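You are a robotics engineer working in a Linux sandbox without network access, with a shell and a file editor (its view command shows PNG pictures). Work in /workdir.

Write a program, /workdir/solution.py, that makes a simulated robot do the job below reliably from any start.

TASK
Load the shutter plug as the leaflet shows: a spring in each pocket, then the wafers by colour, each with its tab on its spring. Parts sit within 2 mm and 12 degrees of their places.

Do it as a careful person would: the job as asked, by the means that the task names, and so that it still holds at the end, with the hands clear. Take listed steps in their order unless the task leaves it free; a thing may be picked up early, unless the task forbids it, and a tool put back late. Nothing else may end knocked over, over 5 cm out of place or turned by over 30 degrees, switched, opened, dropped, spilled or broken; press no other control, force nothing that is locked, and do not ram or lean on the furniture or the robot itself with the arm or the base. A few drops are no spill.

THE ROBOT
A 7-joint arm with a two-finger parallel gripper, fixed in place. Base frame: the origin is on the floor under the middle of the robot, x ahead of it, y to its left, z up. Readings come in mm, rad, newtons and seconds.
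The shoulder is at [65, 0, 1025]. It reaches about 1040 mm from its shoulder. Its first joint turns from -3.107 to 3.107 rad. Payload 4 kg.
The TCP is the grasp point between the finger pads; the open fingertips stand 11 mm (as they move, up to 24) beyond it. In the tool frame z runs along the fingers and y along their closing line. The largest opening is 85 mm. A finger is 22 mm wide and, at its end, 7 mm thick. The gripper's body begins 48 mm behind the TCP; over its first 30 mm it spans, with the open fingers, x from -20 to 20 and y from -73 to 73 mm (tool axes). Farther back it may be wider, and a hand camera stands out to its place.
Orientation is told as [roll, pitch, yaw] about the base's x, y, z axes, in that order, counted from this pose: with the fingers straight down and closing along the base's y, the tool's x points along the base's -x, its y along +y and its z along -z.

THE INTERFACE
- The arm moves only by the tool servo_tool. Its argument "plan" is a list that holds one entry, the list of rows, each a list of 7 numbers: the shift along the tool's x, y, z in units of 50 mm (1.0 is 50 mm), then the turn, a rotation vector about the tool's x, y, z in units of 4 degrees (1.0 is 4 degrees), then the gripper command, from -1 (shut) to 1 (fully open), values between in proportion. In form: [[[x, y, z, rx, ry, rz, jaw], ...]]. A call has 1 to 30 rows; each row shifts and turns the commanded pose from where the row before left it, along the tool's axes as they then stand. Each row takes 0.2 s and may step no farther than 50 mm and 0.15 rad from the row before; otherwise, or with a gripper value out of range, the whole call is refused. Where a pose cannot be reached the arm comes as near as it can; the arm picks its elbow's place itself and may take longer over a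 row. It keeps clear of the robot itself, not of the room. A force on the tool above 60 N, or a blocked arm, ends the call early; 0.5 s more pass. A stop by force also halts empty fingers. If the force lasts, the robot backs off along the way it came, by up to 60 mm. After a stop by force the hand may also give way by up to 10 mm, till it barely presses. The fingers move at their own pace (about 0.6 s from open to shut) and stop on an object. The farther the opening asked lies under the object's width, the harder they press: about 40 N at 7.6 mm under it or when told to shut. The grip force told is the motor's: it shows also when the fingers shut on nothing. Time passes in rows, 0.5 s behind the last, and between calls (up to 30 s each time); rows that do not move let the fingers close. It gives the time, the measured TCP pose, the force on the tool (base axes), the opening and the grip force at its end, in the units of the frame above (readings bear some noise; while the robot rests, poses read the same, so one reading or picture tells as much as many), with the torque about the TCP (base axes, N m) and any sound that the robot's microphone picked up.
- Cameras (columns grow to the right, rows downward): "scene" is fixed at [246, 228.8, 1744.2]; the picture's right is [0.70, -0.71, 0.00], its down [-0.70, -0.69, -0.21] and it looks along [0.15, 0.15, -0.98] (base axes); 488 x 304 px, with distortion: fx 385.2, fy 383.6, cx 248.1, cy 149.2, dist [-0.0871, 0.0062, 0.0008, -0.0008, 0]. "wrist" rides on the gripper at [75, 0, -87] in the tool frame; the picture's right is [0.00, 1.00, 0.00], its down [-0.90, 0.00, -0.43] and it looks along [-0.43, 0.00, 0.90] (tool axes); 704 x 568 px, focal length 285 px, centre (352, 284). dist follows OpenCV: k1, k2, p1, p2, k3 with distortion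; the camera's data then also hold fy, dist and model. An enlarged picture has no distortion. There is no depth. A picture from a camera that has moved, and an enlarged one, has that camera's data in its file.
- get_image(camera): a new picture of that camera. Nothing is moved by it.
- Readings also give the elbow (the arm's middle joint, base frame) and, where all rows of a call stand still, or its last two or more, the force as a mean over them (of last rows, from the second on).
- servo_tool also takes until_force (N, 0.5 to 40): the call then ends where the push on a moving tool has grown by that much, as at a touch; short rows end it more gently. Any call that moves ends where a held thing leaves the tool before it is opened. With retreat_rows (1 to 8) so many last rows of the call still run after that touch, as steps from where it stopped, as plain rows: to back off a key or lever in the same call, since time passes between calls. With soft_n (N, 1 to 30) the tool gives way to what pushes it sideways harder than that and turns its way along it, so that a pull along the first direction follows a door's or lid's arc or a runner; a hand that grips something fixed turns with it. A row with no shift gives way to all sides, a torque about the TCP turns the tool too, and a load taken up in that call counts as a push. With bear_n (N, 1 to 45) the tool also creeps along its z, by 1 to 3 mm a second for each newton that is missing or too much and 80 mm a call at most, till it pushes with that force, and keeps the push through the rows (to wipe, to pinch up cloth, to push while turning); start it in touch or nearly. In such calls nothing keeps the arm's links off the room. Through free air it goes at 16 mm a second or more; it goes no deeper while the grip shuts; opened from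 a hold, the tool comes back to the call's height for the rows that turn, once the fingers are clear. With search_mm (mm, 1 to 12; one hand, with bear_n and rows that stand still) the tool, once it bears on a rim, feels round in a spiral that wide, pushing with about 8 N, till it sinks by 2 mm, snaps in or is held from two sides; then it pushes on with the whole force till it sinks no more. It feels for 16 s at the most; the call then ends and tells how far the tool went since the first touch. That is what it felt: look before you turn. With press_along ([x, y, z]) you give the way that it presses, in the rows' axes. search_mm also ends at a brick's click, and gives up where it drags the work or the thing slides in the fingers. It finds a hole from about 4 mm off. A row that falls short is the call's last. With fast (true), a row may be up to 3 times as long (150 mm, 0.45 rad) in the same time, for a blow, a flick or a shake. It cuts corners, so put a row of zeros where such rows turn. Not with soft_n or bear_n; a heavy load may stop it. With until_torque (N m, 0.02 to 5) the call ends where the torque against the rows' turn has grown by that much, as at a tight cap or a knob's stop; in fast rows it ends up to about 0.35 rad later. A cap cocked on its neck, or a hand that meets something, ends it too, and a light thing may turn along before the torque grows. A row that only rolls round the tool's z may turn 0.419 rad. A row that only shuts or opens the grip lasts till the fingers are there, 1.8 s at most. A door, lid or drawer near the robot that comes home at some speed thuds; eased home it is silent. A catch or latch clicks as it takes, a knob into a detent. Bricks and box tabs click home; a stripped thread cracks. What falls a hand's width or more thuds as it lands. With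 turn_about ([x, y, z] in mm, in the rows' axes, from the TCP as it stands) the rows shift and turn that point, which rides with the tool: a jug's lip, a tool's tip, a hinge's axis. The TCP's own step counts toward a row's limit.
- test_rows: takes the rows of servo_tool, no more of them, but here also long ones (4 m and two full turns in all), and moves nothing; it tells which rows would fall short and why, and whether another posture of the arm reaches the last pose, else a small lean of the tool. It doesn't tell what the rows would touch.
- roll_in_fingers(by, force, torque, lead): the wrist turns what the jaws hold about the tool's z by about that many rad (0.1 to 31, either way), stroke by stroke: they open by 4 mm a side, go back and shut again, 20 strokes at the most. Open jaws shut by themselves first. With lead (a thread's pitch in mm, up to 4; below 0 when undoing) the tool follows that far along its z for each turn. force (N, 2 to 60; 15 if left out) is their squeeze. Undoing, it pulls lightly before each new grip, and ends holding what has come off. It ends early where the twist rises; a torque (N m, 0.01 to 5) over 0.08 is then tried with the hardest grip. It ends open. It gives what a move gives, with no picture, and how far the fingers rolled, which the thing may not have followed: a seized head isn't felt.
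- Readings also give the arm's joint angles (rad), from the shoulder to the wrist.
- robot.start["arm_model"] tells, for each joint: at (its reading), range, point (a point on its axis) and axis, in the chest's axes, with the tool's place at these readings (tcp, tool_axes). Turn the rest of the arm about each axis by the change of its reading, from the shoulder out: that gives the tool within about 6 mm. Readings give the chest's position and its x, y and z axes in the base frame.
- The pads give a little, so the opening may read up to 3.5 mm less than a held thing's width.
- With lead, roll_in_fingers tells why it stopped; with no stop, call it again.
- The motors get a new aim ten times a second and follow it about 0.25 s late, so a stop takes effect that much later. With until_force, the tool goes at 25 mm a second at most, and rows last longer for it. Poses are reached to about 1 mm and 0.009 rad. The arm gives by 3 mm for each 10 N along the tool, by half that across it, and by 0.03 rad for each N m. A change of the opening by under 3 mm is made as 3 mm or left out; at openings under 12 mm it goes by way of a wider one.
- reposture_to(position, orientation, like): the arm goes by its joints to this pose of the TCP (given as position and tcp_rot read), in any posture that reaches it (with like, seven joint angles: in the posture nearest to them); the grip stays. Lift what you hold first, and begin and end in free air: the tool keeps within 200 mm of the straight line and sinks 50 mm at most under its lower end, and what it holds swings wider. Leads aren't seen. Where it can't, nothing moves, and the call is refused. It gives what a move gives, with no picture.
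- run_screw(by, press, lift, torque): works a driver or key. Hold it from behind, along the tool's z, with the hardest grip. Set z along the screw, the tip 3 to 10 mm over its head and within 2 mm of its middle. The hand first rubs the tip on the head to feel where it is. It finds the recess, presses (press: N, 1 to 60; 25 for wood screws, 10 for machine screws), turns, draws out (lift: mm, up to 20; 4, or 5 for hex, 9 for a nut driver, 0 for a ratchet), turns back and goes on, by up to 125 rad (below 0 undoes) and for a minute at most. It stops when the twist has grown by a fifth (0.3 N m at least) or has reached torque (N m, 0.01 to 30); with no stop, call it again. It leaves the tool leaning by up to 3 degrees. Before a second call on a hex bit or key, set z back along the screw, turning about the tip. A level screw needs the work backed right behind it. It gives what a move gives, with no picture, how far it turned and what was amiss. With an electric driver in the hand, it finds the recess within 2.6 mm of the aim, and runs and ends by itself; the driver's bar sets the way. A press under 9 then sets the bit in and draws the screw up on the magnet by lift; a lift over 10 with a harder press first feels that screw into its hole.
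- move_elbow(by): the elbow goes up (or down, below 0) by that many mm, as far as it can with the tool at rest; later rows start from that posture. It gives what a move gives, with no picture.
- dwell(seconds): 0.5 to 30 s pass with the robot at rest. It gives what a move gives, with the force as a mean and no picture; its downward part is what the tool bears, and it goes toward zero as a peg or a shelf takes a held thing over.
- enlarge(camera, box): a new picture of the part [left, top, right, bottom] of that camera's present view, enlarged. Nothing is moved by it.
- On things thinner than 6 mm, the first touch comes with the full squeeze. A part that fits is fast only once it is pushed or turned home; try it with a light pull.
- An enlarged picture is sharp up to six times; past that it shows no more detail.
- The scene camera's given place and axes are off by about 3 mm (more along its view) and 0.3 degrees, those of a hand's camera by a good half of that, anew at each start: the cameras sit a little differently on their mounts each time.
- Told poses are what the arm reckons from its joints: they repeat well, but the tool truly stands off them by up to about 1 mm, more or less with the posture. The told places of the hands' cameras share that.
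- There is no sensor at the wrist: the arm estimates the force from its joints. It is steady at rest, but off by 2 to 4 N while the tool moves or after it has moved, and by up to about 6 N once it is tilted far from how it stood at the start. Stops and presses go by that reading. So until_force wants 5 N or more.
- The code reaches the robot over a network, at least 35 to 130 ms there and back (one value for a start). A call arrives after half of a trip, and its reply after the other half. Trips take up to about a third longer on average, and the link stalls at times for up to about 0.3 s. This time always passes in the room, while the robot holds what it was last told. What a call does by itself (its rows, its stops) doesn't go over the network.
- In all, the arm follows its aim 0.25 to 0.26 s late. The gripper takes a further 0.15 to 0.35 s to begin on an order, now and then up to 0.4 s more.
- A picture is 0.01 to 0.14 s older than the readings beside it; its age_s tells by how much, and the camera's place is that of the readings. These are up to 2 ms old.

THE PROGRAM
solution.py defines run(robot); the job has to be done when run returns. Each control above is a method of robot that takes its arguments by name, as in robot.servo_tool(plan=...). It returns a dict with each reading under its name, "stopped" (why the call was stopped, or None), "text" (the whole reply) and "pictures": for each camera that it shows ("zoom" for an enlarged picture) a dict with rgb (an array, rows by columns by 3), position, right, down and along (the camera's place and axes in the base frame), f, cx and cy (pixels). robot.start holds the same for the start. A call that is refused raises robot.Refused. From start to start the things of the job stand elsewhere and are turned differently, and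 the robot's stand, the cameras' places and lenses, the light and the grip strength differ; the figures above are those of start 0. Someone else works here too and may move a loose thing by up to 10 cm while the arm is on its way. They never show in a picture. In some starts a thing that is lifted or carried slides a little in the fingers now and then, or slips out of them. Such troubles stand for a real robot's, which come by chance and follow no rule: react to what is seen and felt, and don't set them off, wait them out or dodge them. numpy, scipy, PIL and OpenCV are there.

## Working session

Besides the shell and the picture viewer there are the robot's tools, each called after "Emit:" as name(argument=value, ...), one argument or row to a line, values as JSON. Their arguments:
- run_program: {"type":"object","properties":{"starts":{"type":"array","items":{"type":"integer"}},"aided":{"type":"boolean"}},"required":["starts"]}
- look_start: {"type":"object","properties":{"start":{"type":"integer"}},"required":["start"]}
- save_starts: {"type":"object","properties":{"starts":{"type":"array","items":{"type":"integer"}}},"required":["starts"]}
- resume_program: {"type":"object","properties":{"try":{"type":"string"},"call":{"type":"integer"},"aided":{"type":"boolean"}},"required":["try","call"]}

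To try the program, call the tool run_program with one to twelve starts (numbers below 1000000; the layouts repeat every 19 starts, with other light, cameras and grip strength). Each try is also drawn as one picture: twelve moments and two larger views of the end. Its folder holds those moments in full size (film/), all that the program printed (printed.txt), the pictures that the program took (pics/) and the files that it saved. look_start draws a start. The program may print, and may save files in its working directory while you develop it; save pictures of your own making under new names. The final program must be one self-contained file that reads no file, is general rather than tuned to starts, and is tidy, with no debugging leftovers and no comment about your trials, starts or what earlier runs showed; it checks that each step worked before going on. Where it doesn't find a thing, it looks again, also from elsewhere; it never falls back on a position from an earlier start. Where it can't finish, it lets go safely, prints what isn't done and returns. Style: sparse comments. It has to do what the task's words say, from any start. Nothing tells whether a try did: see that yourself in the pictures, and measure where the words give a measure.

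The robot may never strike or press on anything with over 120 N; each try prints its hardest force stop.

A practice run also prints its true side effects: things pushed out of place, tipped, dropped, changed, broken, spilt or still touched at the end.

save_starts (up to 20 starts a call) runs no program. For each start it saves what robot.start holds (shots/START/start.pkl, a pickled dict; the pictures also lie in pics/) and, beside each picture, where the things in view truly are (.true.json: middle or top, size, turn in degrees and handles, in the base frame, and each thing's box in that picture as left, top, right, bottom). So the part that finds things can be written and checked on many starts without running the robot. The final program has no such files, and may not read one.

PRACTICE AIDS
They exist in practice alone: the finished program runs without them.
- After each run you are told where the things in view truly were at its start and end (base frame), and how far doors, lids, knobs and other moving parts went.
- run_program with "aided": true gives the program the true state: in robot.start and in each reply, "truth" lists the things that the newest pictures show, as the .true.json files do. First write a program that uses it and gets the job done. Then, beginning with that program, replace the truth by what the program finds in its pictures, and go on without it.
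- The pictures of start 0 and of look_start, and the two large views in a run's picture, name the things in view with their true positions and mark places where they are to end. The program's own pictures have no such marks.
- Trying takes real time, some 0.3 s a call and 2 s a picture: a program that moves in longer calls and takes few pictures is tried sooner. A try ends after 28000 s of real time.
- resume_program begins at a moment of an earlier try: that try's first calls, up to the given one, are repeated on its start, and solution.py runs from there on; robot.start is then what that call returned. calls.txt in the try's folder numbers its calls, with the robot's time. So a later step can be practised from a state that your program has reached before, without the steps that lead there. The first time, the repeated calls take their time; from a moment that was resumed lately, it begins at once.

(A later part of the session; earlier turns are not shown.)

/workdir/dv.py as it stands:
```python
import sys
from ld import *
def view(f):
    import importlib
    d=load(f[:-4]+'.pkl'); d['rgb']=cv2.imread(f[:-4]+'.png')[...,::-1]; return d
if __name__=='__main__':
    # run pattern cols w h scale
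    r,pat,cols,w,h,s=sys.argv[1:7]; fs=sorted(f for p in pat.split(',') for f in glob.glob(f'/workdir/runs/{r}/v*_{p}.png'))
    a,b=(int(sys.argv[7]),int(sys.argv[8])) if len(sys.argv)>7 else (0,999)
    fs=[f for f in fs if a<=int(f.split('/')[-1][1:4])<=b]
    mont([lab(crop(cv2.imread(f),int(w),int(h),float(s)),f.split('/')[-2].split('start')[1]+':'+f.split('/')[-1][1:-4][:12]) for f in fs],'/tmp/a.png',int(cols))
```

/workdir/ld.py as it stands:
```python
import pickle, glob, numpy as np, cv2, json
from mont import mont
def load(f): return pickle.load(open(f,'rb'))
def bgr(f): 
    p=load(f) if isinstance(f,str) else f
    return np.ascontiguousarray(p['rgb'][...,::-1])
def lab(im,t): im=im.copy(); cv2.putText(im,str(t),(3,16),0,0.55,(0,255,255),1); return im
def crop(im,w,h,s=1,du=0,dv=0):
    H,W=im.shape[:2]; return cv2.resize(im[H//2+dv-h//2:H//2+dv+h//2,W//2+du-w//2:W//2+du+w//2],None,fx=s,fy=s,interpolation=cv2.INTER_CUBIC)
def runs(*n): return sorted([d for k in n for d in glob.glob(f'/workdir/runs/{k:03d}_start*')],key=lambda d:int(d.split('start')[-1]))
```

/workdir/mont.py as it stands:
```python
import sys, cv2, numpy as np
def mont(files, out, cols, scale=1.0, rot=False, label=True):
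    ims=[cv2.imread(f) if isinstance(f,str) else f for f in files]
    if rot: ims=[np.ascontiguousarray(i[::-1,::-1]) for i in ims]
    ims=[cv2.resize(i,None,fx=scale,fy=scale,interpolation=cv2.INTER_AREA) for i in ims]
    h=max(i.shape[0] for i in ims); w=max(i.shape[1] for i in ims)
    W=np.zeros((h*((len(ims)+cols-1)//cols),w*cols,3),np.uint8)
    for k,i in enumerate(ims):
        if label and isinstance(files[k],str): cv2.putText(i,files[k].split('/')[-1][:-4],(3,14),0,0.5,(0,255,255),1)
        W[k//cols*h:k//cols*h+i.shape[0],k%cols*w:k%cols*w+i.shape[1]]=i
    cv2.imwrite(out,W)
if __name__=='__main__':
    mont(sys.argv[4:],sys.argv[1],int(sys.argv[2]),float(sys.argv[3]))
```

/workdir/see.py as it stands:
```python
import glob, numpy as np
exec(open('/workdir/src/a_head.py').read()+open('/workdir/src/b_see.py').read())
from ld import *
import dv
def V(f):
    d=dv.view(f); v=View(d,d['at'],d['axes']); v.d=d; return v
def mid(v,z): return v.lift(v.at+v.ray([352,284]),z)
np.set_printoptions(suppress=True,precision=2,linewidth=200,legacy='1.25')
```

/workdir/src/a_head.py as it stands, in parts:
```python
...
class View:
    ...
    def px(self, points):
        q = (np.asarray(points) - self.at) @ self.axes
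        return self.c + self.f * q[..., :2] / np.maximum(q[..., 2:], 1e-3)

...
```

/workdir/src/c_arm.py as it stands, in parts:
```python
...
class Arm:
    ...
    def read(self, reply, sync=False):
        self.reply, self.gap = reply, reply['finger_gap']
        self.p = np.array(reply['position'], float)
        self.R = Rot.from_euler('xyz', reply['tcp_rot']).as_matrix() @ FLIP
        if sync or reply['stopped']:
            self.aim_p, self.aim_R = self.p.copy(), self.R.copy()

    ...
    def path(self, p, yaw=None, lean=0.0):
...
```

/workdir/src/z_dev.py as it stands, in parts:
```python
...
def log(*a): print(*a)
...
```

Emit:
run_program(
  starts=[10,2,0,4,7,12],
)

```text
start 10: the program ran to its end; ended at 518 s after 337 calls; force stops 0; side effects: none; picture: runs/024_start10/film.png
truly, at the start (base frame, mm): brass wafer middle [593.0, 293.0, 763.0], turned -42.0 degrees; spring holder middle [354.0, 488.0, 750.0], turned -45.0 degrees
truly, at the end (base frame, mm): wafer holder middle [644.0, 245.0, 749.0], turned -42.0 degrees

start 2: the program ran to its end; ended at 469 s after 318 calls; force stops 0; side effects: none; picture: runs/024_start2/film.png
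truly, at the start (base frame, mm): brass wafer middle [642.0, 374.0, 763.0], turned -68.0 degrees; steel wafer middle [662.0, 322.0, 763.0], turned -68.0 degrees; steel wafer middle [652.0, 348.0, 763.0], turned -68.0 degrees; brass wafer middle [631.0, 400.0, 763.0], turned -68.0 degrees
truly, at the end (base frame, mm):

start 0: the program ran to its end; ended at 564 s after 338 calls; force stops 0; side effects: none; picture: runs/024_start0/film.png
truly, at the start (base frame, mm): 
truly, at the end (base frame, mm): wafer spring middle [465.0, 408.0, 778.0], turned -92.0 degrees; copper wafer middle [467.0, 419.0, 778.0], turned -45.0 degrees; wafer spring middle [456.0, 417.0, 778.0], turned 152.0 degrees; brass wafer middle [470.0, 412.0, 778.0], turned 136.0 degrees; wafer spring middle [447.0, 426.0, 778.0], turned -149.0 degrees; steel wafer middle [461.0, 422.0, 778.0], turned 135.0 degrees; wafer spring middle [471.0, 424.0, 778.0], turned 92.0 degrees; steel wafer middle [458.0, 428.0, 778.0], turned -45.0 degrees; wafer spring middle [463.0, 433.0, 778.0], turned -70.0 degrees; copper wafer middle [449.0, 437.0, 778.0], turned -44.0 degrees; wafer spring middle [453.0, 442.0, 778.0], turned 137.0 degrees; brass wafer middle [451.0, 431.0, 778.0], turned 134.0 degrees; shutter plug middle [460.0, 424.0, 776.0], turned -45.0 degrees; leaflet middle [679.0, 510.0, 873.0], turned -48.0 degrees; spring holder middle [318.0, 523.0, 750.0], turned -45.0 degrees; wafer holder middle [608.0, 242.0, 749.0], turned -56.0 degrees

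start 4: the program ran to its end; ended at 559 s after 334 calls; force stops 0; side effects: none; picture: runs/024_start4/film.png
truly, at the start (base frame, mm): spring holder middle [305.0, 450.0, 750.0], turned -47.0 degrees; shutter plug middle [460.0, 354.0, 776.0], turned -45.0 degrees
truly, at the end (base frame, mm): wafer spring middle [463.0, 362.0, 778.0], turned 116.0 degrees; copper wafer middle [467.0, 348.0, 778.0], turned -45.0 degrees; wafer spring middle [472.0, 353.0, 778.0], turned -119.0 degrees; brass wafer middle [470.0, 342.0, 778.0], turned 135.0 degrees; wafer spring middle [453.0, 371.0, 778.0], turned -123.0 degrees; steel wafer middle [461.0, 351.0, 778.0], turned 135.0 degrees; wafer spring middle [447.0, 356.0, 778.0], turned 147.0 degrees; steel wafer middle [458.0, 357.0, 778.0], turned -45.0 degrees; wafer spring middle [465.0, 337.0, 778.0], turned 97.0 degrees; copper wafer middle [449.0, 367.0, 778.0], turned -45.0 degrees; wafer spring middle [456.0, 346.0, 778.0], turned -91.0 degrees; brass wafer middle [452.0, 360.0, 778.0], turned 135.0 degrees; shutter plug middle [460.0, 354.0, 776.0], turned -45.0 degrees; leaflet middle [559.0, 499.0, 873.0], turned -59.0 degrees; wafer holder middle [442.0, 195.0, 749.0], turned -44.0 degrees; spring holder middle [305.0, 450.0, 750.0], turned -47.0 degrees

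start 7: the program ran to its end; ended at 563 s after 337 calls; force stops 0; side effects: none; picture: runs/024_start7/film.png
truly, at the start (base frame, mm): copper wafer middle [476.0, 252.0, 763.0], turned -48.0 degrees; brass wafer middle [401.0, 335.0, 763.0], turned -48.0 degrees; steel wafer middle [438.0, 293.0, 763.0], turned -48.0 degrees; steel wafer middle [420.0, 314.0, 763.0], turned -48.0 degrees; copper wafer middle [457.0, 272.0, 763.0], turned -48.0 degrees; brass wafer middle [382.0, 356.0, 763.0], turned -48.0 degrees; spring holder middle [354.0, 559.0, 750.0], turned -45.0 degrees
truly, at the end (base frame, mm): wafer spring middle [497.0, 468.0, 778.0], turned 116.0 degrees; copper wafer middle [502.0, 455.0, 778.0], turned -44.0 degrees; wafer spring middle [482.0, 462.0, 778.0], turned 124.0 degrees; brass wafer middle [505.0, 448.0, 779.0], turned 135.0 degrees; wafer spring middle [507.0, 459.0, 778.0], turned -179.0 degrees; steel wafer middle [495.0, 457.0, 778.0], turned 135.0 degrees; wafer spring middle [491.0, 453.0, 778.0], turned -34.0 degrees; steel wafer middle [492.0, 464.0, 778.0], turned -44.0 degrees; wafer spring middle [488.0, 478.0, 778.0], turned 134.0 degrees; copper wafer middle [483.0, 473.0, 779.0], turned -45.0 degrees; wafer spring middle [500.0, 444.0, 778.0], turned 33.0 degrees; brass wafer middle [486.0, 467.0, 778.0], turned 135.0 degrees; shutter plug middle [494.0, 460.0, 776.0], turned -45.0 degrees; leaflet middle [669.0, 514.0, 873.0], turned -38.0 degrees; wafer holder middle [427.0, 303.0, 749.0], turned -48.0 degrees; spring holder middle [354.0, 559.0, 750.0], turned -45.0 degrees

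start 12: the program ran to its end; ended at 514 s after 353 calls; force stops 0; side effects: none; picture: runs/024_start12/film.png
truly, at the start (base frame, mm): spring holder middle [389.0, 453.0, 750.0], turned -45.0 degrees; shutter plug middle [530.0, 354.0, 776.0], turned -45.0 degrees
truly, at the end (base frame, mm): wafer holder middle [607.0, 159.0, 749.0], turned -28.0 degrees
```

```bash
cd /workdir; for s in 10 2 0 4 7 12; do echo == $s; grep -E "mount|MISSED|STOP|blocked|Not done|Error|seated|real" runs/024_start$s/log.txt; grep -E "^side" runs/024_start$s/log.txt | tr '\n' ' '; echo; done; python3 dv.py '024_*' end 4 704 568 0.55
```

```text
== 10
mount [ 75.91  -0.15 -89.73] 0.9058823529411765
   STOP 234.1 stopped in row 3: the held thing left the tool; the commanded pose is now the measured one [368.3, 349.0, 841.7] 0.0
MISSED stopped in row 3: the held thing left the tool; the commanded pose is now the measured one [368.3 349.  841.7] 0.0
Not done: no more springs were found
real time 381.88236784935
side [ 0.36  0.75 -0.  ] 0.10748434 side [ 0.45 -0.11 -0.  ] 0.055921197 side [ 0.62 -0.06  0.  ] 0.13745892 side [0.79 0.23 0.  ] 0.19970846 side [ 0.68  0.   -0.  ] 0.35410726 side [ 1.02  0.12 -0.  ] -0.015374422 
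== 2
mount [ 73.07   0.46 -87.77] 1.0
   STOP 257.9 stopped in row 1: the held thing left the tool; the commanded pose is now the measured one [337.0, 514.3, 805.1] 0.0
MISSED stopped in row 1: the held thing left the tool; the commanded pose is now the measured one [337.  514.3 805.1] 0.0
Not done: no more springs were found
real time 348.865930557251
side [-0.34 -0.68 -0.  ] 0.036376536 side [-0.   -0.57  0.  ] 0.025967002 side [ 0.32  0.34 -0.  ] 0.06025648 side [ 0.28 -0.62  0.  ] 0.025632143 side [ 0.23 -0.34 -0.  ] 0.11637974 side [-0.28 -0.4   0.  ] 0.13181496 
== 0
mount [ 75.58  -0.9  -89.32] 1.0
blocked at [ 3.23 -7.06  7.72]
seated [-0.48  0.03 -0.  ] 0.6428571428571429
seated [0.02 0.08 0.  ] 0.6309523809523809
seated [-0.46  0.32 -0.  ] 0.75
seated [0.39 0.05 0.  ] 0.6904761904761905
seated [-0.22  0.22  0.  ] 0.7023809523809523
seated [0.26 0.04 0.  ] 0.6071428571428571
real time 429.8543963432312
side [ 0.57 -0.23  0.  ] -0.07134688 side [ 0.56 -0.57  0.  ] 0.07200575 side [0.62 0.06 0.  ] -0.041987777 side [ 0.45 -0.45  0.  ] -0.021129727 side [ 0.51 -0.17  0.  ] 0.068915606 side [-0.06 -0.4   0.  ] 0.12333572 side [ 0.21 -0.19 -0.  ] 0.75 side [ 0.25  0.16 -0.  ] 1.0 side [-0.12  0.04 -0.  ] 1.0 side [ 0.71  0.45 -0.  ] 1.0 side [-0.01  0.04  0.  ] 0.8690476190476191 side [ 0.31  0.08 -0.  ] 1.0 
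== 4
mount [ 73.2   -1.74 -85.64] 1.0
seated [-0.08 -0.11 -0.  ] 0.5714285714285714
seated [-0.21  0.22 -0.  ] 0.6785714285714286
seated [-0.52 -0.12 -0.  ] 0.5476190476190477
seated [-0.21 -0.51  0.  ] 0.39285714285714285
seated [-0.14  0.    0.  ] 0.5595238095238095
seated [ 0.53 -0.55 -0.  ] 0.5
real time 422.13534808158875
side [ 0.88 -0.5   0.  ] 0.0048708916 side [0.4  0.17 0.  ] -0.044043183 side [ 0.65 -1.26 -0.  ] -0.026867092 side [ 0.51 -0.51 -0.  ] 0.045702815 side [ 0.28 -0.51  0.  ] 0.16384757 side [ 0.17 -0.62  0.  ] 0.030310512 side [-0.25  0.25 -0.  ] 0.7976190476190477 side [ 0.81 -0.05  0.  ] 0.7619047619047619 side [ 0.19 -0.04  0.  ] 0.9523809523809523 side [ 1.03 -0.03  0.  ] 0.7619047619047619 side [-0.16  0.09  0.  ] 0.8095238095238095 side [ 0.95 -0.31 -0.  ] 0.7976190476190477 
== 7
mount [ 74.42  -1.47 -85.  ] 0.9294117647058824
seated [-0.82 -0.49  0.  ] 0.4523809523809524
blocked at [-9.83  0.84  6.78]
seated [-0.24 -0.3  -0.  ] 0.40476190476190477
seated [ 0.01 -0.28  0.  ] 0.6071428571428571
seated [0.   0.08 0.  ] 0.6785714285714286
seated [-0.62 -0.66 -0.  ] 0.5476190476190477
seated [ 0.71 -1.19  0.  ] 0.5952380952380952
real time 433.6939346790314
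side [-0.17 -0.28  0.  ] 0.024958372 side [ 0.   -0.45 -0.  ] -0.063109994 side [-0.06 -0.4   0.  ] -0.004524946 side [-0.17 -0.4   0.  ] 0.011727929 side [-0.4  -0.39  0.  ] 0.29883122 side [-0.51 -0.62  0.  ] 0.19508159 side [0.17 0.09 0.  ] 0.8928571428571429 side [ 0.26 -0.21 -0.  ] 0.7976190476190477 side [0.06 0.38 0.  ] 0.9285714285714286 side [ 0.96 -0.27  0.  ] 0.7857142857142857 side [-0.24  0.1   0.  ] 0.7976190476190477 side [-0.05  0.    0.  ] 0.7857142857142857 
== 12
mount [ 74.59   0.86 -86.4 ] 0.9294117647058824
Not done: no more springs were found
real time 383.2367990016937
side [ 1.12 -0.08  0.  ] 0.06539655 side [-0.42 -0.81  0.  ] 0.061146498 side [ 0.68 -0.23  0.  ] -0.029474854 side [ 0.51 -0.28  0.  ] 0.20864367 side [ 0.68 -0.79  0.  ] 0.08809221 side [ 0.56 -0.34 -0.  ] -0.00064480305 
```

View /tmp/a.png

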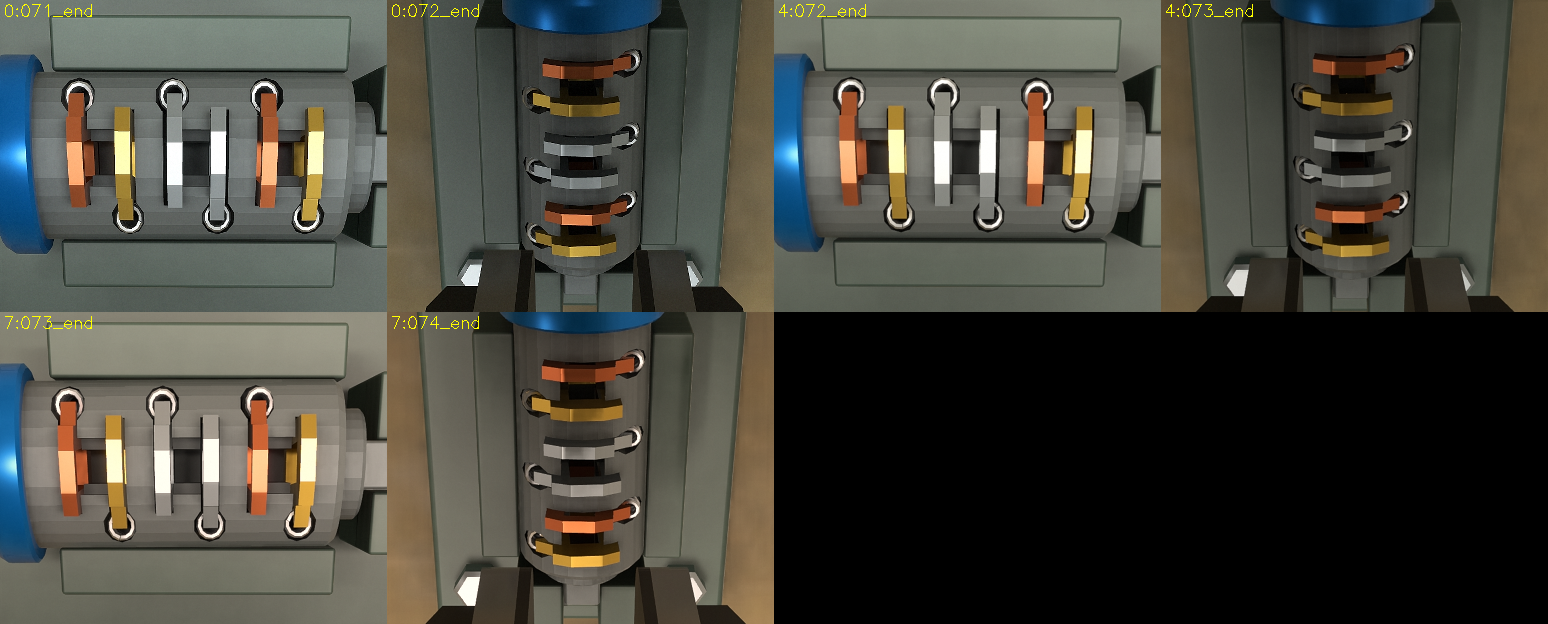

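```bash
cd /workdir; grep -v "^lower" runs/024_start12/log.txt | cut -c1-150 | sed -n 1,110p; echo; grep -B14 -A22 MISSED runs/024_start10/log.txt | cut -c1-150;  grep -B14 -A22 MISSED runs/024_start2/log.txt | cut -c1-150
```

```text
mount [ 74.59   0.86 -86.4 ] 0.9294117647058824
      [v001_find_plug t=7.3]
      [v002_find_plug t=7.3]
plug [530.76 352.3  773.31] -45.07880240866912 0.8376068376068376
      [v003_over t=9.2]
      [v004_plug t=15.0]
fit (array([530.17, 354.18, 775.94]), -45.06815020107849, 0.8224043715846995)
      [v005_plug t=16.2]
fit (array([530.44, 354.12, 776.05]), -45.08843844170323, 0.8497267759562842)
      [v006_check t=18.1]
pockets 0.9316939890710383 [-0.63 -0.81 -0.61 -0.8  -0.64 -0.86]
      [v007_tile t=22.2]
spot 0.16 [-176.59    4.62  -28.  ]
spot 0.07 [-143.83  -60.67  -28.  ]
      [v008_spring t=24.6]
ring [-175.46    4.96  -25.8 ] 0.8165891 coil [409.33 481.25 741.99] 45 0.04004569724202156
grip 4 -0.07829432139085668
      [v009_spre t=30.2]
side [ 1.12 -0.08  0.  ] 0.06539655
held [ 7.6  -0.   30.08] 3.8
      [v010_held t=49.3]
follow [ 0.29 -0.11 -0.01] 0.44537815126050423
slot 0 0 [-16.34   9.67  13.55]
      [v011_check t=62.2]
pockets 0.8961748633879781 [ 0.39 -0.74 -0.58 -0.8  -0.57 -0.81]
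      [v012_spring t=66.5]
ring [-146.15  -64.01  -25.8 ] 0.8611493 coil [382.63 411.35 741.99] 135 0.04264938831329346
grip 4 257.92170567860916
      [v013_spre t=69.8]
side [-0.42 -0.81  0.  ] 0.061146498
held [ 7.6   0.   30.31] 3.8
      [v014_held t=89.0]
follow [-0.23 -0.06  0.  ] 0.6721763085399449
slot 2 0 [-2.96  9.56 13.97]
      [v015_check t=107.1]
pockets 0.9180327868852459 [ 0.31 -0.75  0.24 -0.81 -0.55 -0.86]
      [v016_tile t=111.3]
spot 0.16 [-316.53  -29.42  -28.  ]
      [v017_spring t=113.5]
ring [-315.01  -28.45  -25.8 ] 0.75721884 coil [290.7  557.32 741.99] 0 0.040583111345767975
grip 4 -45.07829432139086
      [v018_spre t=118.3]
side [ 0.68 -0.23  0.  ] -0.029474854
held [ 7.3  -0.   29.62] 3.8
      [v019_held t=137.5]
follow [-0.21 -0.16 -0.04] 0.8539944903581267
slot 4 0 [ 9.77  9.99 13.78]
      [v020_check t=155.6]
pockets 0.8524590163934426 [ 0.36 -0.74  0.27 -0.78  0.18 -0.84]
      [v021_tile t=159.8]
spot 0.24 [-258.89 -104.93  -28.  ]
spot 0.24 [-221.32 -106.05  -28.  ]
      [v022_spring t=161.9]
ring [-258.49 -105.1   -25.8 ] 0.6968212 coil [272.73 459.91 741.99] 90 0.0395440049469471
grip 4 -45.07829432139086
      [v023_spre t=166.5]
side [ 0.51 -0.28  0.  ] 0.20864367
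held [ 7.11 -0.   30.24] 3.8
      [v024_held t=185.3]
follow [ 0.26  0.48 -0.  ] 0.5819672131147541
slot 1 0 [-9.93 -9.38 13.27]
      [v025_check t=203.5]
pockets 0.8087431693989071 [ 0.36  0.24  0.27 -0.83  0.2  -0.87]
      [v026_spring t=207.8]
ring [-221.86 -106.36  -25.8 ] 0.7934543 coil [298.92 433.42 741.99] 102 0.040713097900152206
grip 4 -45.07829432139086
      [v027_spre t=212.4]
side [ 0.68 -0.79  0.  ] 0.08809221
held [ 7.26 -0.   30.52] 3.8
      [v028_held t=228.7]
follow [-0.55 -0.01  0.25] 0.6967213114754098
slot 3 0 [ 3.76 -9.4  14.19]
      [v029_check t=246.8]
pockets 0.8579234972677595 [ 0.33  0.21  0.23  0.27 -0.6  -0.85]
      [v030_tile t=250.9]
spot 0.19 [-123.52  -98.49  -28.  ]
      [v031_spring t=253.0]
ring [-123.41  -98.37  -25.8 ] 0.87570167 coil [370.91 375.01 741.99] 135 0.038601841777563095
grip 4 -45.07829432139086
      [v032_spre t=257.6]
side [ 0.56 -0.34 -0.  ] -0.00064480305
held [ 7.76  0.   30.69] 3.8
      [v033_held t=273.5]
follow [-0.35 -0.23 -0.01] 0.7896174863387978
slot 4 0 [ 9.44  9.45 13.69]
      [v034_check t=291.7]
pockets 0.8469945355191257 [ 0.33  0.21  0.24  0.3   0.2  -0.83]
      [v035_tile t=295.9]
spot 0.11 [ -53.41 -281.17  -28.  ]
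spot 0.08 [-102.45 -251.37  -28.  ]
      [v036_spring t=298.4]
ring [ -57.94 -276.2   -25.8 ] -0.0011051893 coil [298.31 193.45 741.99] 45 0.002117783995345235
      [v037_spring t=300.0]
ring [-107.2  -255.11  -25.8 ] -0.0028418303 coil [276.98 255.67 741.99] 138 0.0027251907158643007
      [v038_tile t=302.7]
spot 0.09 [  64.95 -282.29  -28.  ]
spot 0.06 [  16.37 -252.02  -28.  ]
      [v039_spring t=305.0]
ring [  66.81 -280.19  -25.8 ] -0.0021098852 coil [377.34 114.86 741.99] 30 0.002129432512447238
      [v040_spring t=306.6]
ring [  14.11 -251.    -25.8 ] -0.0030275583 coil [359.97 162.83 741.99] 72 0.0022130035795271397
      [v041_tile t=309.3]
spot 0.06 [157.8  -95.35 -28.  ]
spot 0.05 [ 131.67 -104.72  -28.  ]
      [v042_spring t=311.8]
ring [151.91 -94.46 -25.8 ] 0.00474751 coil [568.97 178.41 741.99] 63 0.016265887767076492
      [v043_spring t=313.2]
ring [ 125.96 -102.07  -25.8 ] -0.026300073 coil [544.94 191.79 741.99] 63 0.01748468726873398
      [v044_tile t=316.9]
spot 0.1 [-222.54 -252.32  -28.  ]

      [v025_check t=210.0]
pockets 0.953551912568306 [ 0.15  0.01  0.28 -0.79  0.09 -0.83]
      [v026_tile t=214.4]
spot 0.24 [ -68.42 -118.68  -28.  ]
spot 0.2 [-137.95 -117.99  -28.  ]
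      [v027_spring t=216.8]
ring [ -68.7  -118.06  -25.8 ] 0.8099724 coil [365.32 356.16 743.08] 45 0.03832387179136276
grip 4 -44.81592893998841
      [v028_spre t=221.7]
side [ 0.68  0.   -0.  ] 0.35410726
lower 6 -0.2 [368.6 349.  781.4] [2.5, 2.6, 0.8]
lower 10 -0.8 [368.4 348.6 770.8] [0.1, 2.3, 1.3]
held [ 7.43  0.   29.74] 4.0
   STOP 234.1 stopped in row 3: the held thing left the tool; the commanded pose is now the measured one [368.3, 349.0, 841.7] 0.0
MISSED stopped in row 3: the held thing left the tool; the commanded pose is now the measured one [368.3 349.  841.7] 0.0
      [v029_missed t=235.9]
      [v030_check t=238.6]
pockets 0.9508196721311475 [ 0.12  0.01  0.26 -0.77  0.09 -0.83]
      [v031_spring t=243.1]
ring [-137.55 -116.92  -25.8 ] 0.87701315 coil [318.13 403.26 743.08] 0 0.036638293415308
grip 4 -44.81592893998841
      [v032_spre t=248.0]
side [ 1.02  0.12 -0.  ] -0.015374422
lower 6 0.4 [320.5 397.7 780.9] [-1.0, 1.6, -1.1]
lower 10 0.3 [320.7 397.9 770.8] [-0.3, 3.2, 2.0]
held [ 7.81 -0.   29.71] 4.0
      [v033_held t=267.5]
follow [ 0.01 -0.28  0.  ] 0.16939890710382513
slot 3 0 [ 3.36 -9.65 14.6 ]
lower 6 0.0 [496.3 374.8 815.4] [-0.2, 2.5, 2.4]
lower 3 0.4 [497.3 375.7 812.2] [-0.4, 0.3, 1.9]
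      [v034_check t=281.6]
pockets 0.9972677595628415 [ 0.11  0.08  0.28  0.23 -0.68 -0.82]
      [v035_tile t=285.8]
spot 0.12 [ -40.4  -282.79  -28.  ]
spot 0.11 [ -90.   -252.07  -28.  ]
      [v036_spring t=288.6]
slot 3 0 [ 3.06 -9.47 13.37]
lower 6 -0.6 [496.  446.4 813.1] [-1.7, -0.3, -0.6]
lower 3 1.2 [497.  447.9 811.5] [-2.5, -1.4, 2.7]
      [v030_check t=237.3]
pockets 0.9754098360655737 [ 0.17  0.1  -0.01  0.05  0.04 -0.83]
      [v031_spring t=241.6]
ring [-157.26  -73.62  -25.8 ] 0.7340253 coil [331.88 516.31 742.66] 90 0.035375695675611496
grip 4 -45.03347440381002
      [v032_spre t=246.4]
side [-0.28 -0.4   0.  ] 0.13181496
lower 6 -0.1 [336.6 514.4 780.8] [-1.3, 0.2, -0.5]
lower 10 -0.3 [336.7 514.7 770.6] [-1.2, 1.0, 0.1]
held [ 6.84  0.   29.92] 4.0
   STOP 257.9 stopped in row 1: the held thing left the tool; the commanded pose is now the measured one [337.0, 514.3, 805.1] 0.0
MISSED stopped in row 1: the held thing left the tool; the commanded pose is now the measured one [337.  514.3 805.1] 0.0
      [v033_missed t=259.7]
      [v034_check t=262.4]
pockets 0.9699453551912568 [ 0.17  0.1   0.    0.03  0.05 -0.82]
      [v035_tile t=266.6]
spot 0.15 [ -78.15 -265.27  -28.  ]
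      [v036_spring t=269.0]
ring [ -79.05 -271.5   -25.8 ] 0.0034787655 coil [249.77 322.3  742.66] 72 0.002652606926858425
      [v037_tile t=271.7]
spot 0.13 [  39.75 -263.94  -28.  ]
      [v038_spring t=274.1]
ring [  39.19 -270.85  -25.8 ] -0.000823617 coil [332.23 240.57 742.66] 147 0.002385540632531047
      [v039_tile t=276.8]
      [v040_tile t=279.8]
spot 0.23 [-199.92 -264.11  -28.  ]
      [v041_spring t=282.2]
ring [-205.7  -262.19  -25.8 ] 0.0008068085 coil [163.34 411.08 742.66] 171 0.0027297763153910637
      [v042_tile t=285.9]
spot 0.34 [-22.58 -11.38 -28.  ]
spot 0.31 [ -6.94 -12.07 -28.  ]
spot 0.07 [144.46  55.45 -28.  ]
spot 0.06 [  8.69 -14.16 -28.  ]
      [v043_spring t=288.7]
```

```bash
cd /workdir; python3 - <<'E'
from ld import *
fs=[f'runs/024_start12/v0{n}' for n in (21,25,28,29)]+[f'runs/024_start10/v0{n}' for n in (29,30,33,34)]
fs[0]='runs/024_start12/v020'
mont([lab(crop(cv2.imread(glob.glob(f+'*.png')[0]),400,560,1),f[-12:]) for f in fs],'/tmp/a.png',4)
E
grep -A4 "^slot [34] " runs/024_start12/log.txt runs/024_start10/log.txt | cut -c1-160
```

```text
runs/024_start12/log.txt:slot 4 0 [ 9.77  9.99 13.78]
runs/024_start12/log.txt-lower 6 -0.2 [548.9 349.3 813.2] [0.4, 2.4, 0.8]
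runs/024_start12/log.txt-lower 3 0.6 [547.6 348.1 811. ] [0.6, 1.3, 2.7]
runs/024_start12/log.txt-      [v020_check t=155.6]
runs/024_start12/log.txt-pockets 0.8524590163934426 [ 0.36 -0.74  0.27 -0.78  0.18 -0.84]
--
runs/024_start12/log.txt:slot 3 0 [ 3.76 -9.4  14.19]
runs/024_start12/log.txt-lower 6 -0.2 [531.  340.6 814.5] [-0.9, 0.8, -0.4]
runs/024_start12/log.txt-lower 3 -0.3 [532.  341.9 811.5] [-0.9, 1.6, 0.2]
runs/024_start12/log.txt-      [v029_check t=246.8]
runs/024_start12/log.txt-pockets 0.8579234972677595 [ 0.33  0.21  0.23  0.27 -0.6  -0.85]
--
runs/024_start12/log.txt:slot 4 0 [ 9.44  9.45 13.69]
runs/024_start12/log.txt-lower 6 -0.5 [548.3 349.8 813.9] [-1.0, 1.5, 0.7]
runs/024_start12/log.txt-lower 3 0.3 [546.9 348.5 811.2] [-0.6, 2.4, 0.8]
runs/024_start12/log.txt-      [v034_check t=291.7]
runs/024_start12/log.txt-pockets 0.8469945355191257 [ 0.33  0.21  0.24  0.3   0.2  -0.83]
--
runs/024_start10/log.txt:slot 4 0 [ 9.6   9.75 13.7 ]
runs/024_start10/log.txt-lower 6 0.4 [513.5 384.2 815.8] [1.0, 1.0, 2.2]
runs/024_start10/log.txt-lower 3 -0.1 [512.6 382.9 812.9] [1.9, 1.7, 0.3]
runs/024_start10/log.txt-      [v021_check t=166.9]
runs/024_start10/log.txt-pockets 0.9453551912568307 [ 0.11 -0.72  0.24 -0.79  0.42 -0.83]
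--
runs/024_start10/log.txt:slot 3 0 [ 3.36 -9.65 14.6 ]
runs/024_start10/log.txt-lower 6 0.0 [496.3 374.8 815.4] [-0.2, 2.5, 2.4]
runs/024_start10/log.txt-lower 3 0.4 [497.3 375.7 812.2] [-0.4, 0.3, 1.9]
runs/024_start10/log.txt-      [v034_check t=281.6]
runs/024_start10/log.txt-pockets 0.9972677595628415 [ 0.11  0.08  0.28  0.23 -0.68 -0.82]
```

View /tmp/a.png

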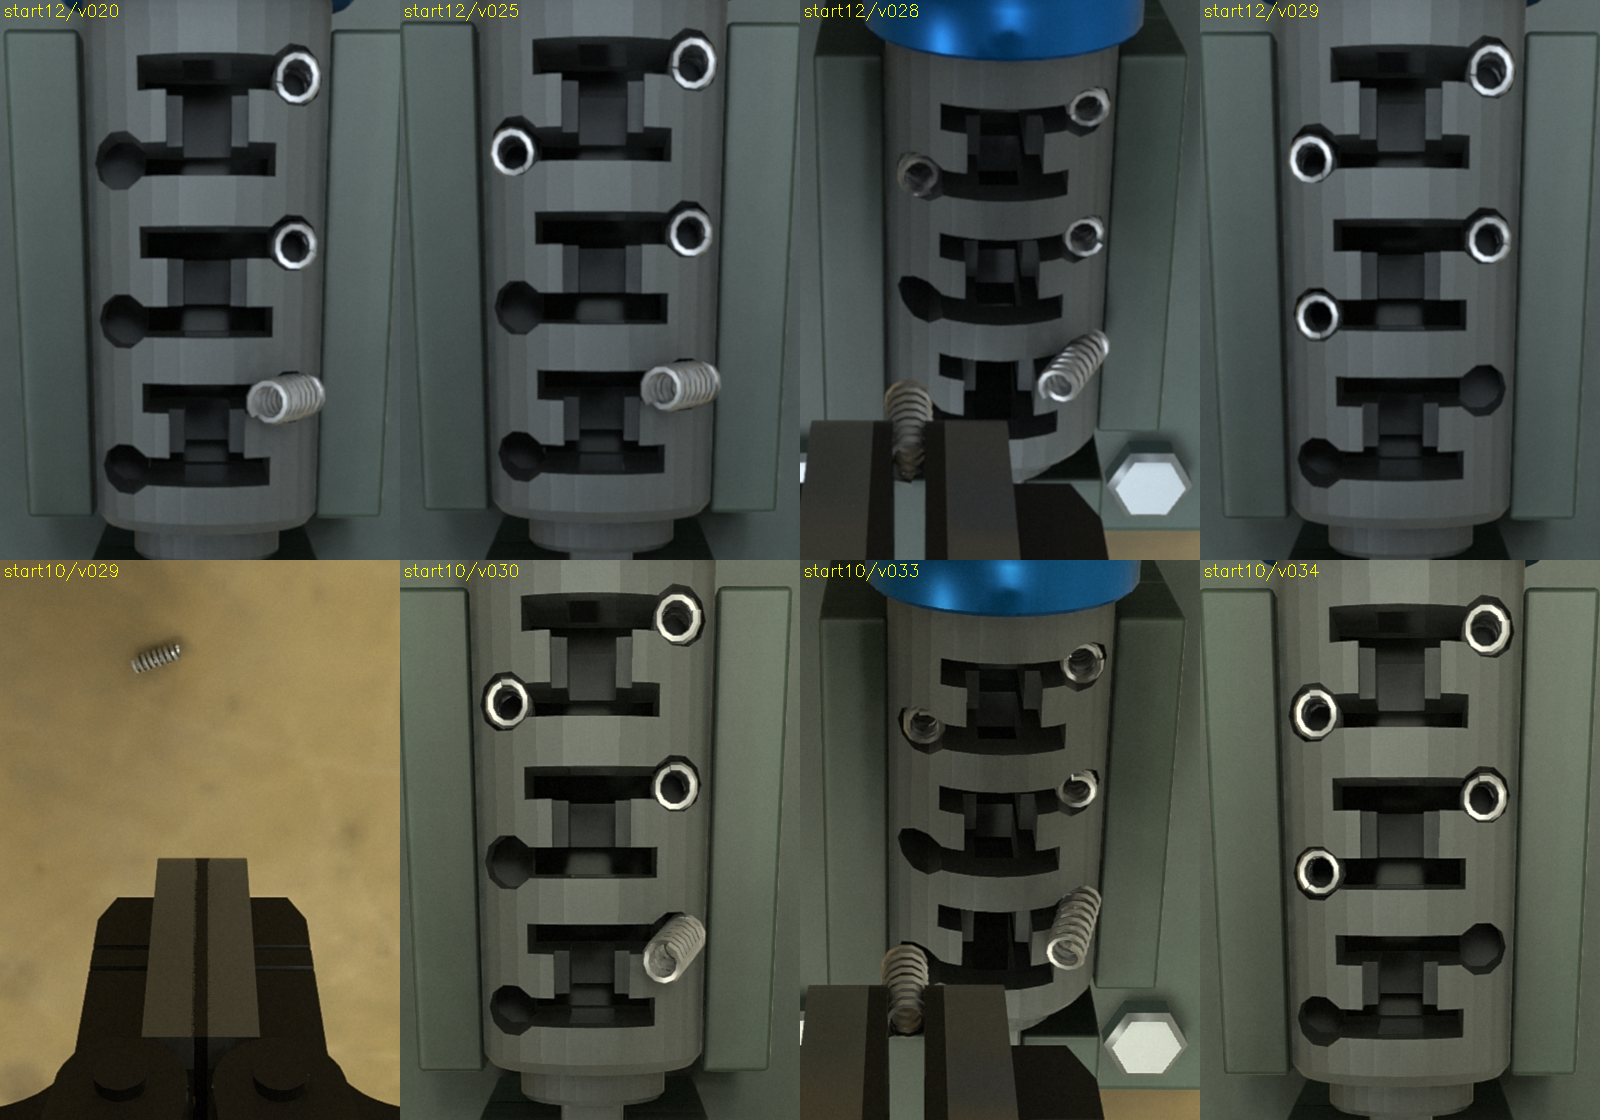

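```bash
cd /workdir; cat > /tmp/t.py <<'E'
import sys,re; sys.path.insert(0,'/workdir')
from see import *
ims=[]
for r in (10,2,12,0):
    L=open(f'/workdir/runs/024_start{r}/log.txt').read().split('\n'); held=None
    for l in L:
        if l.startswith('held'): held=np.array(re.findall(r'-?\d+\.\d*',l)[:3],float)
        m=re.search(r'\[(v\d+_held)',l)
        if m:
            v=V(f'/workdir/runs/024_start{r}/{m[1]}.png'); d=v.d
            P=lambda o: v.px(d['p']+d['R']@(held+o))
            c=P([0,0,-5]); im=v.rgb[...,::-1].astype(np.uint8).copy()
            im=cv2.getRectSubPix(im,(90,170),(float(c[0]),float(c[1]))); im=cv2.resize(im,None,fx=2.4,fy=2.4,interpolation=cv2.INTER_CUBIC)
            for o in ([2.05,0,0],[-2.05,0,-11]):
                q=(P(o)-c+[44.5,84.5]+.5)*2.4; cv2.line(im,(int(q[0])-60,int(q[1])),(int(q[0])-35,int(q[1])),(0,0,255),1)
            ims.append(lab(im,f'{r} {m[1][:4]} {d["gap"]}'))
mont(ims,'/tmp/a.png',8)
E
python3 /tmp/t.py
```

```text
(no output)
```

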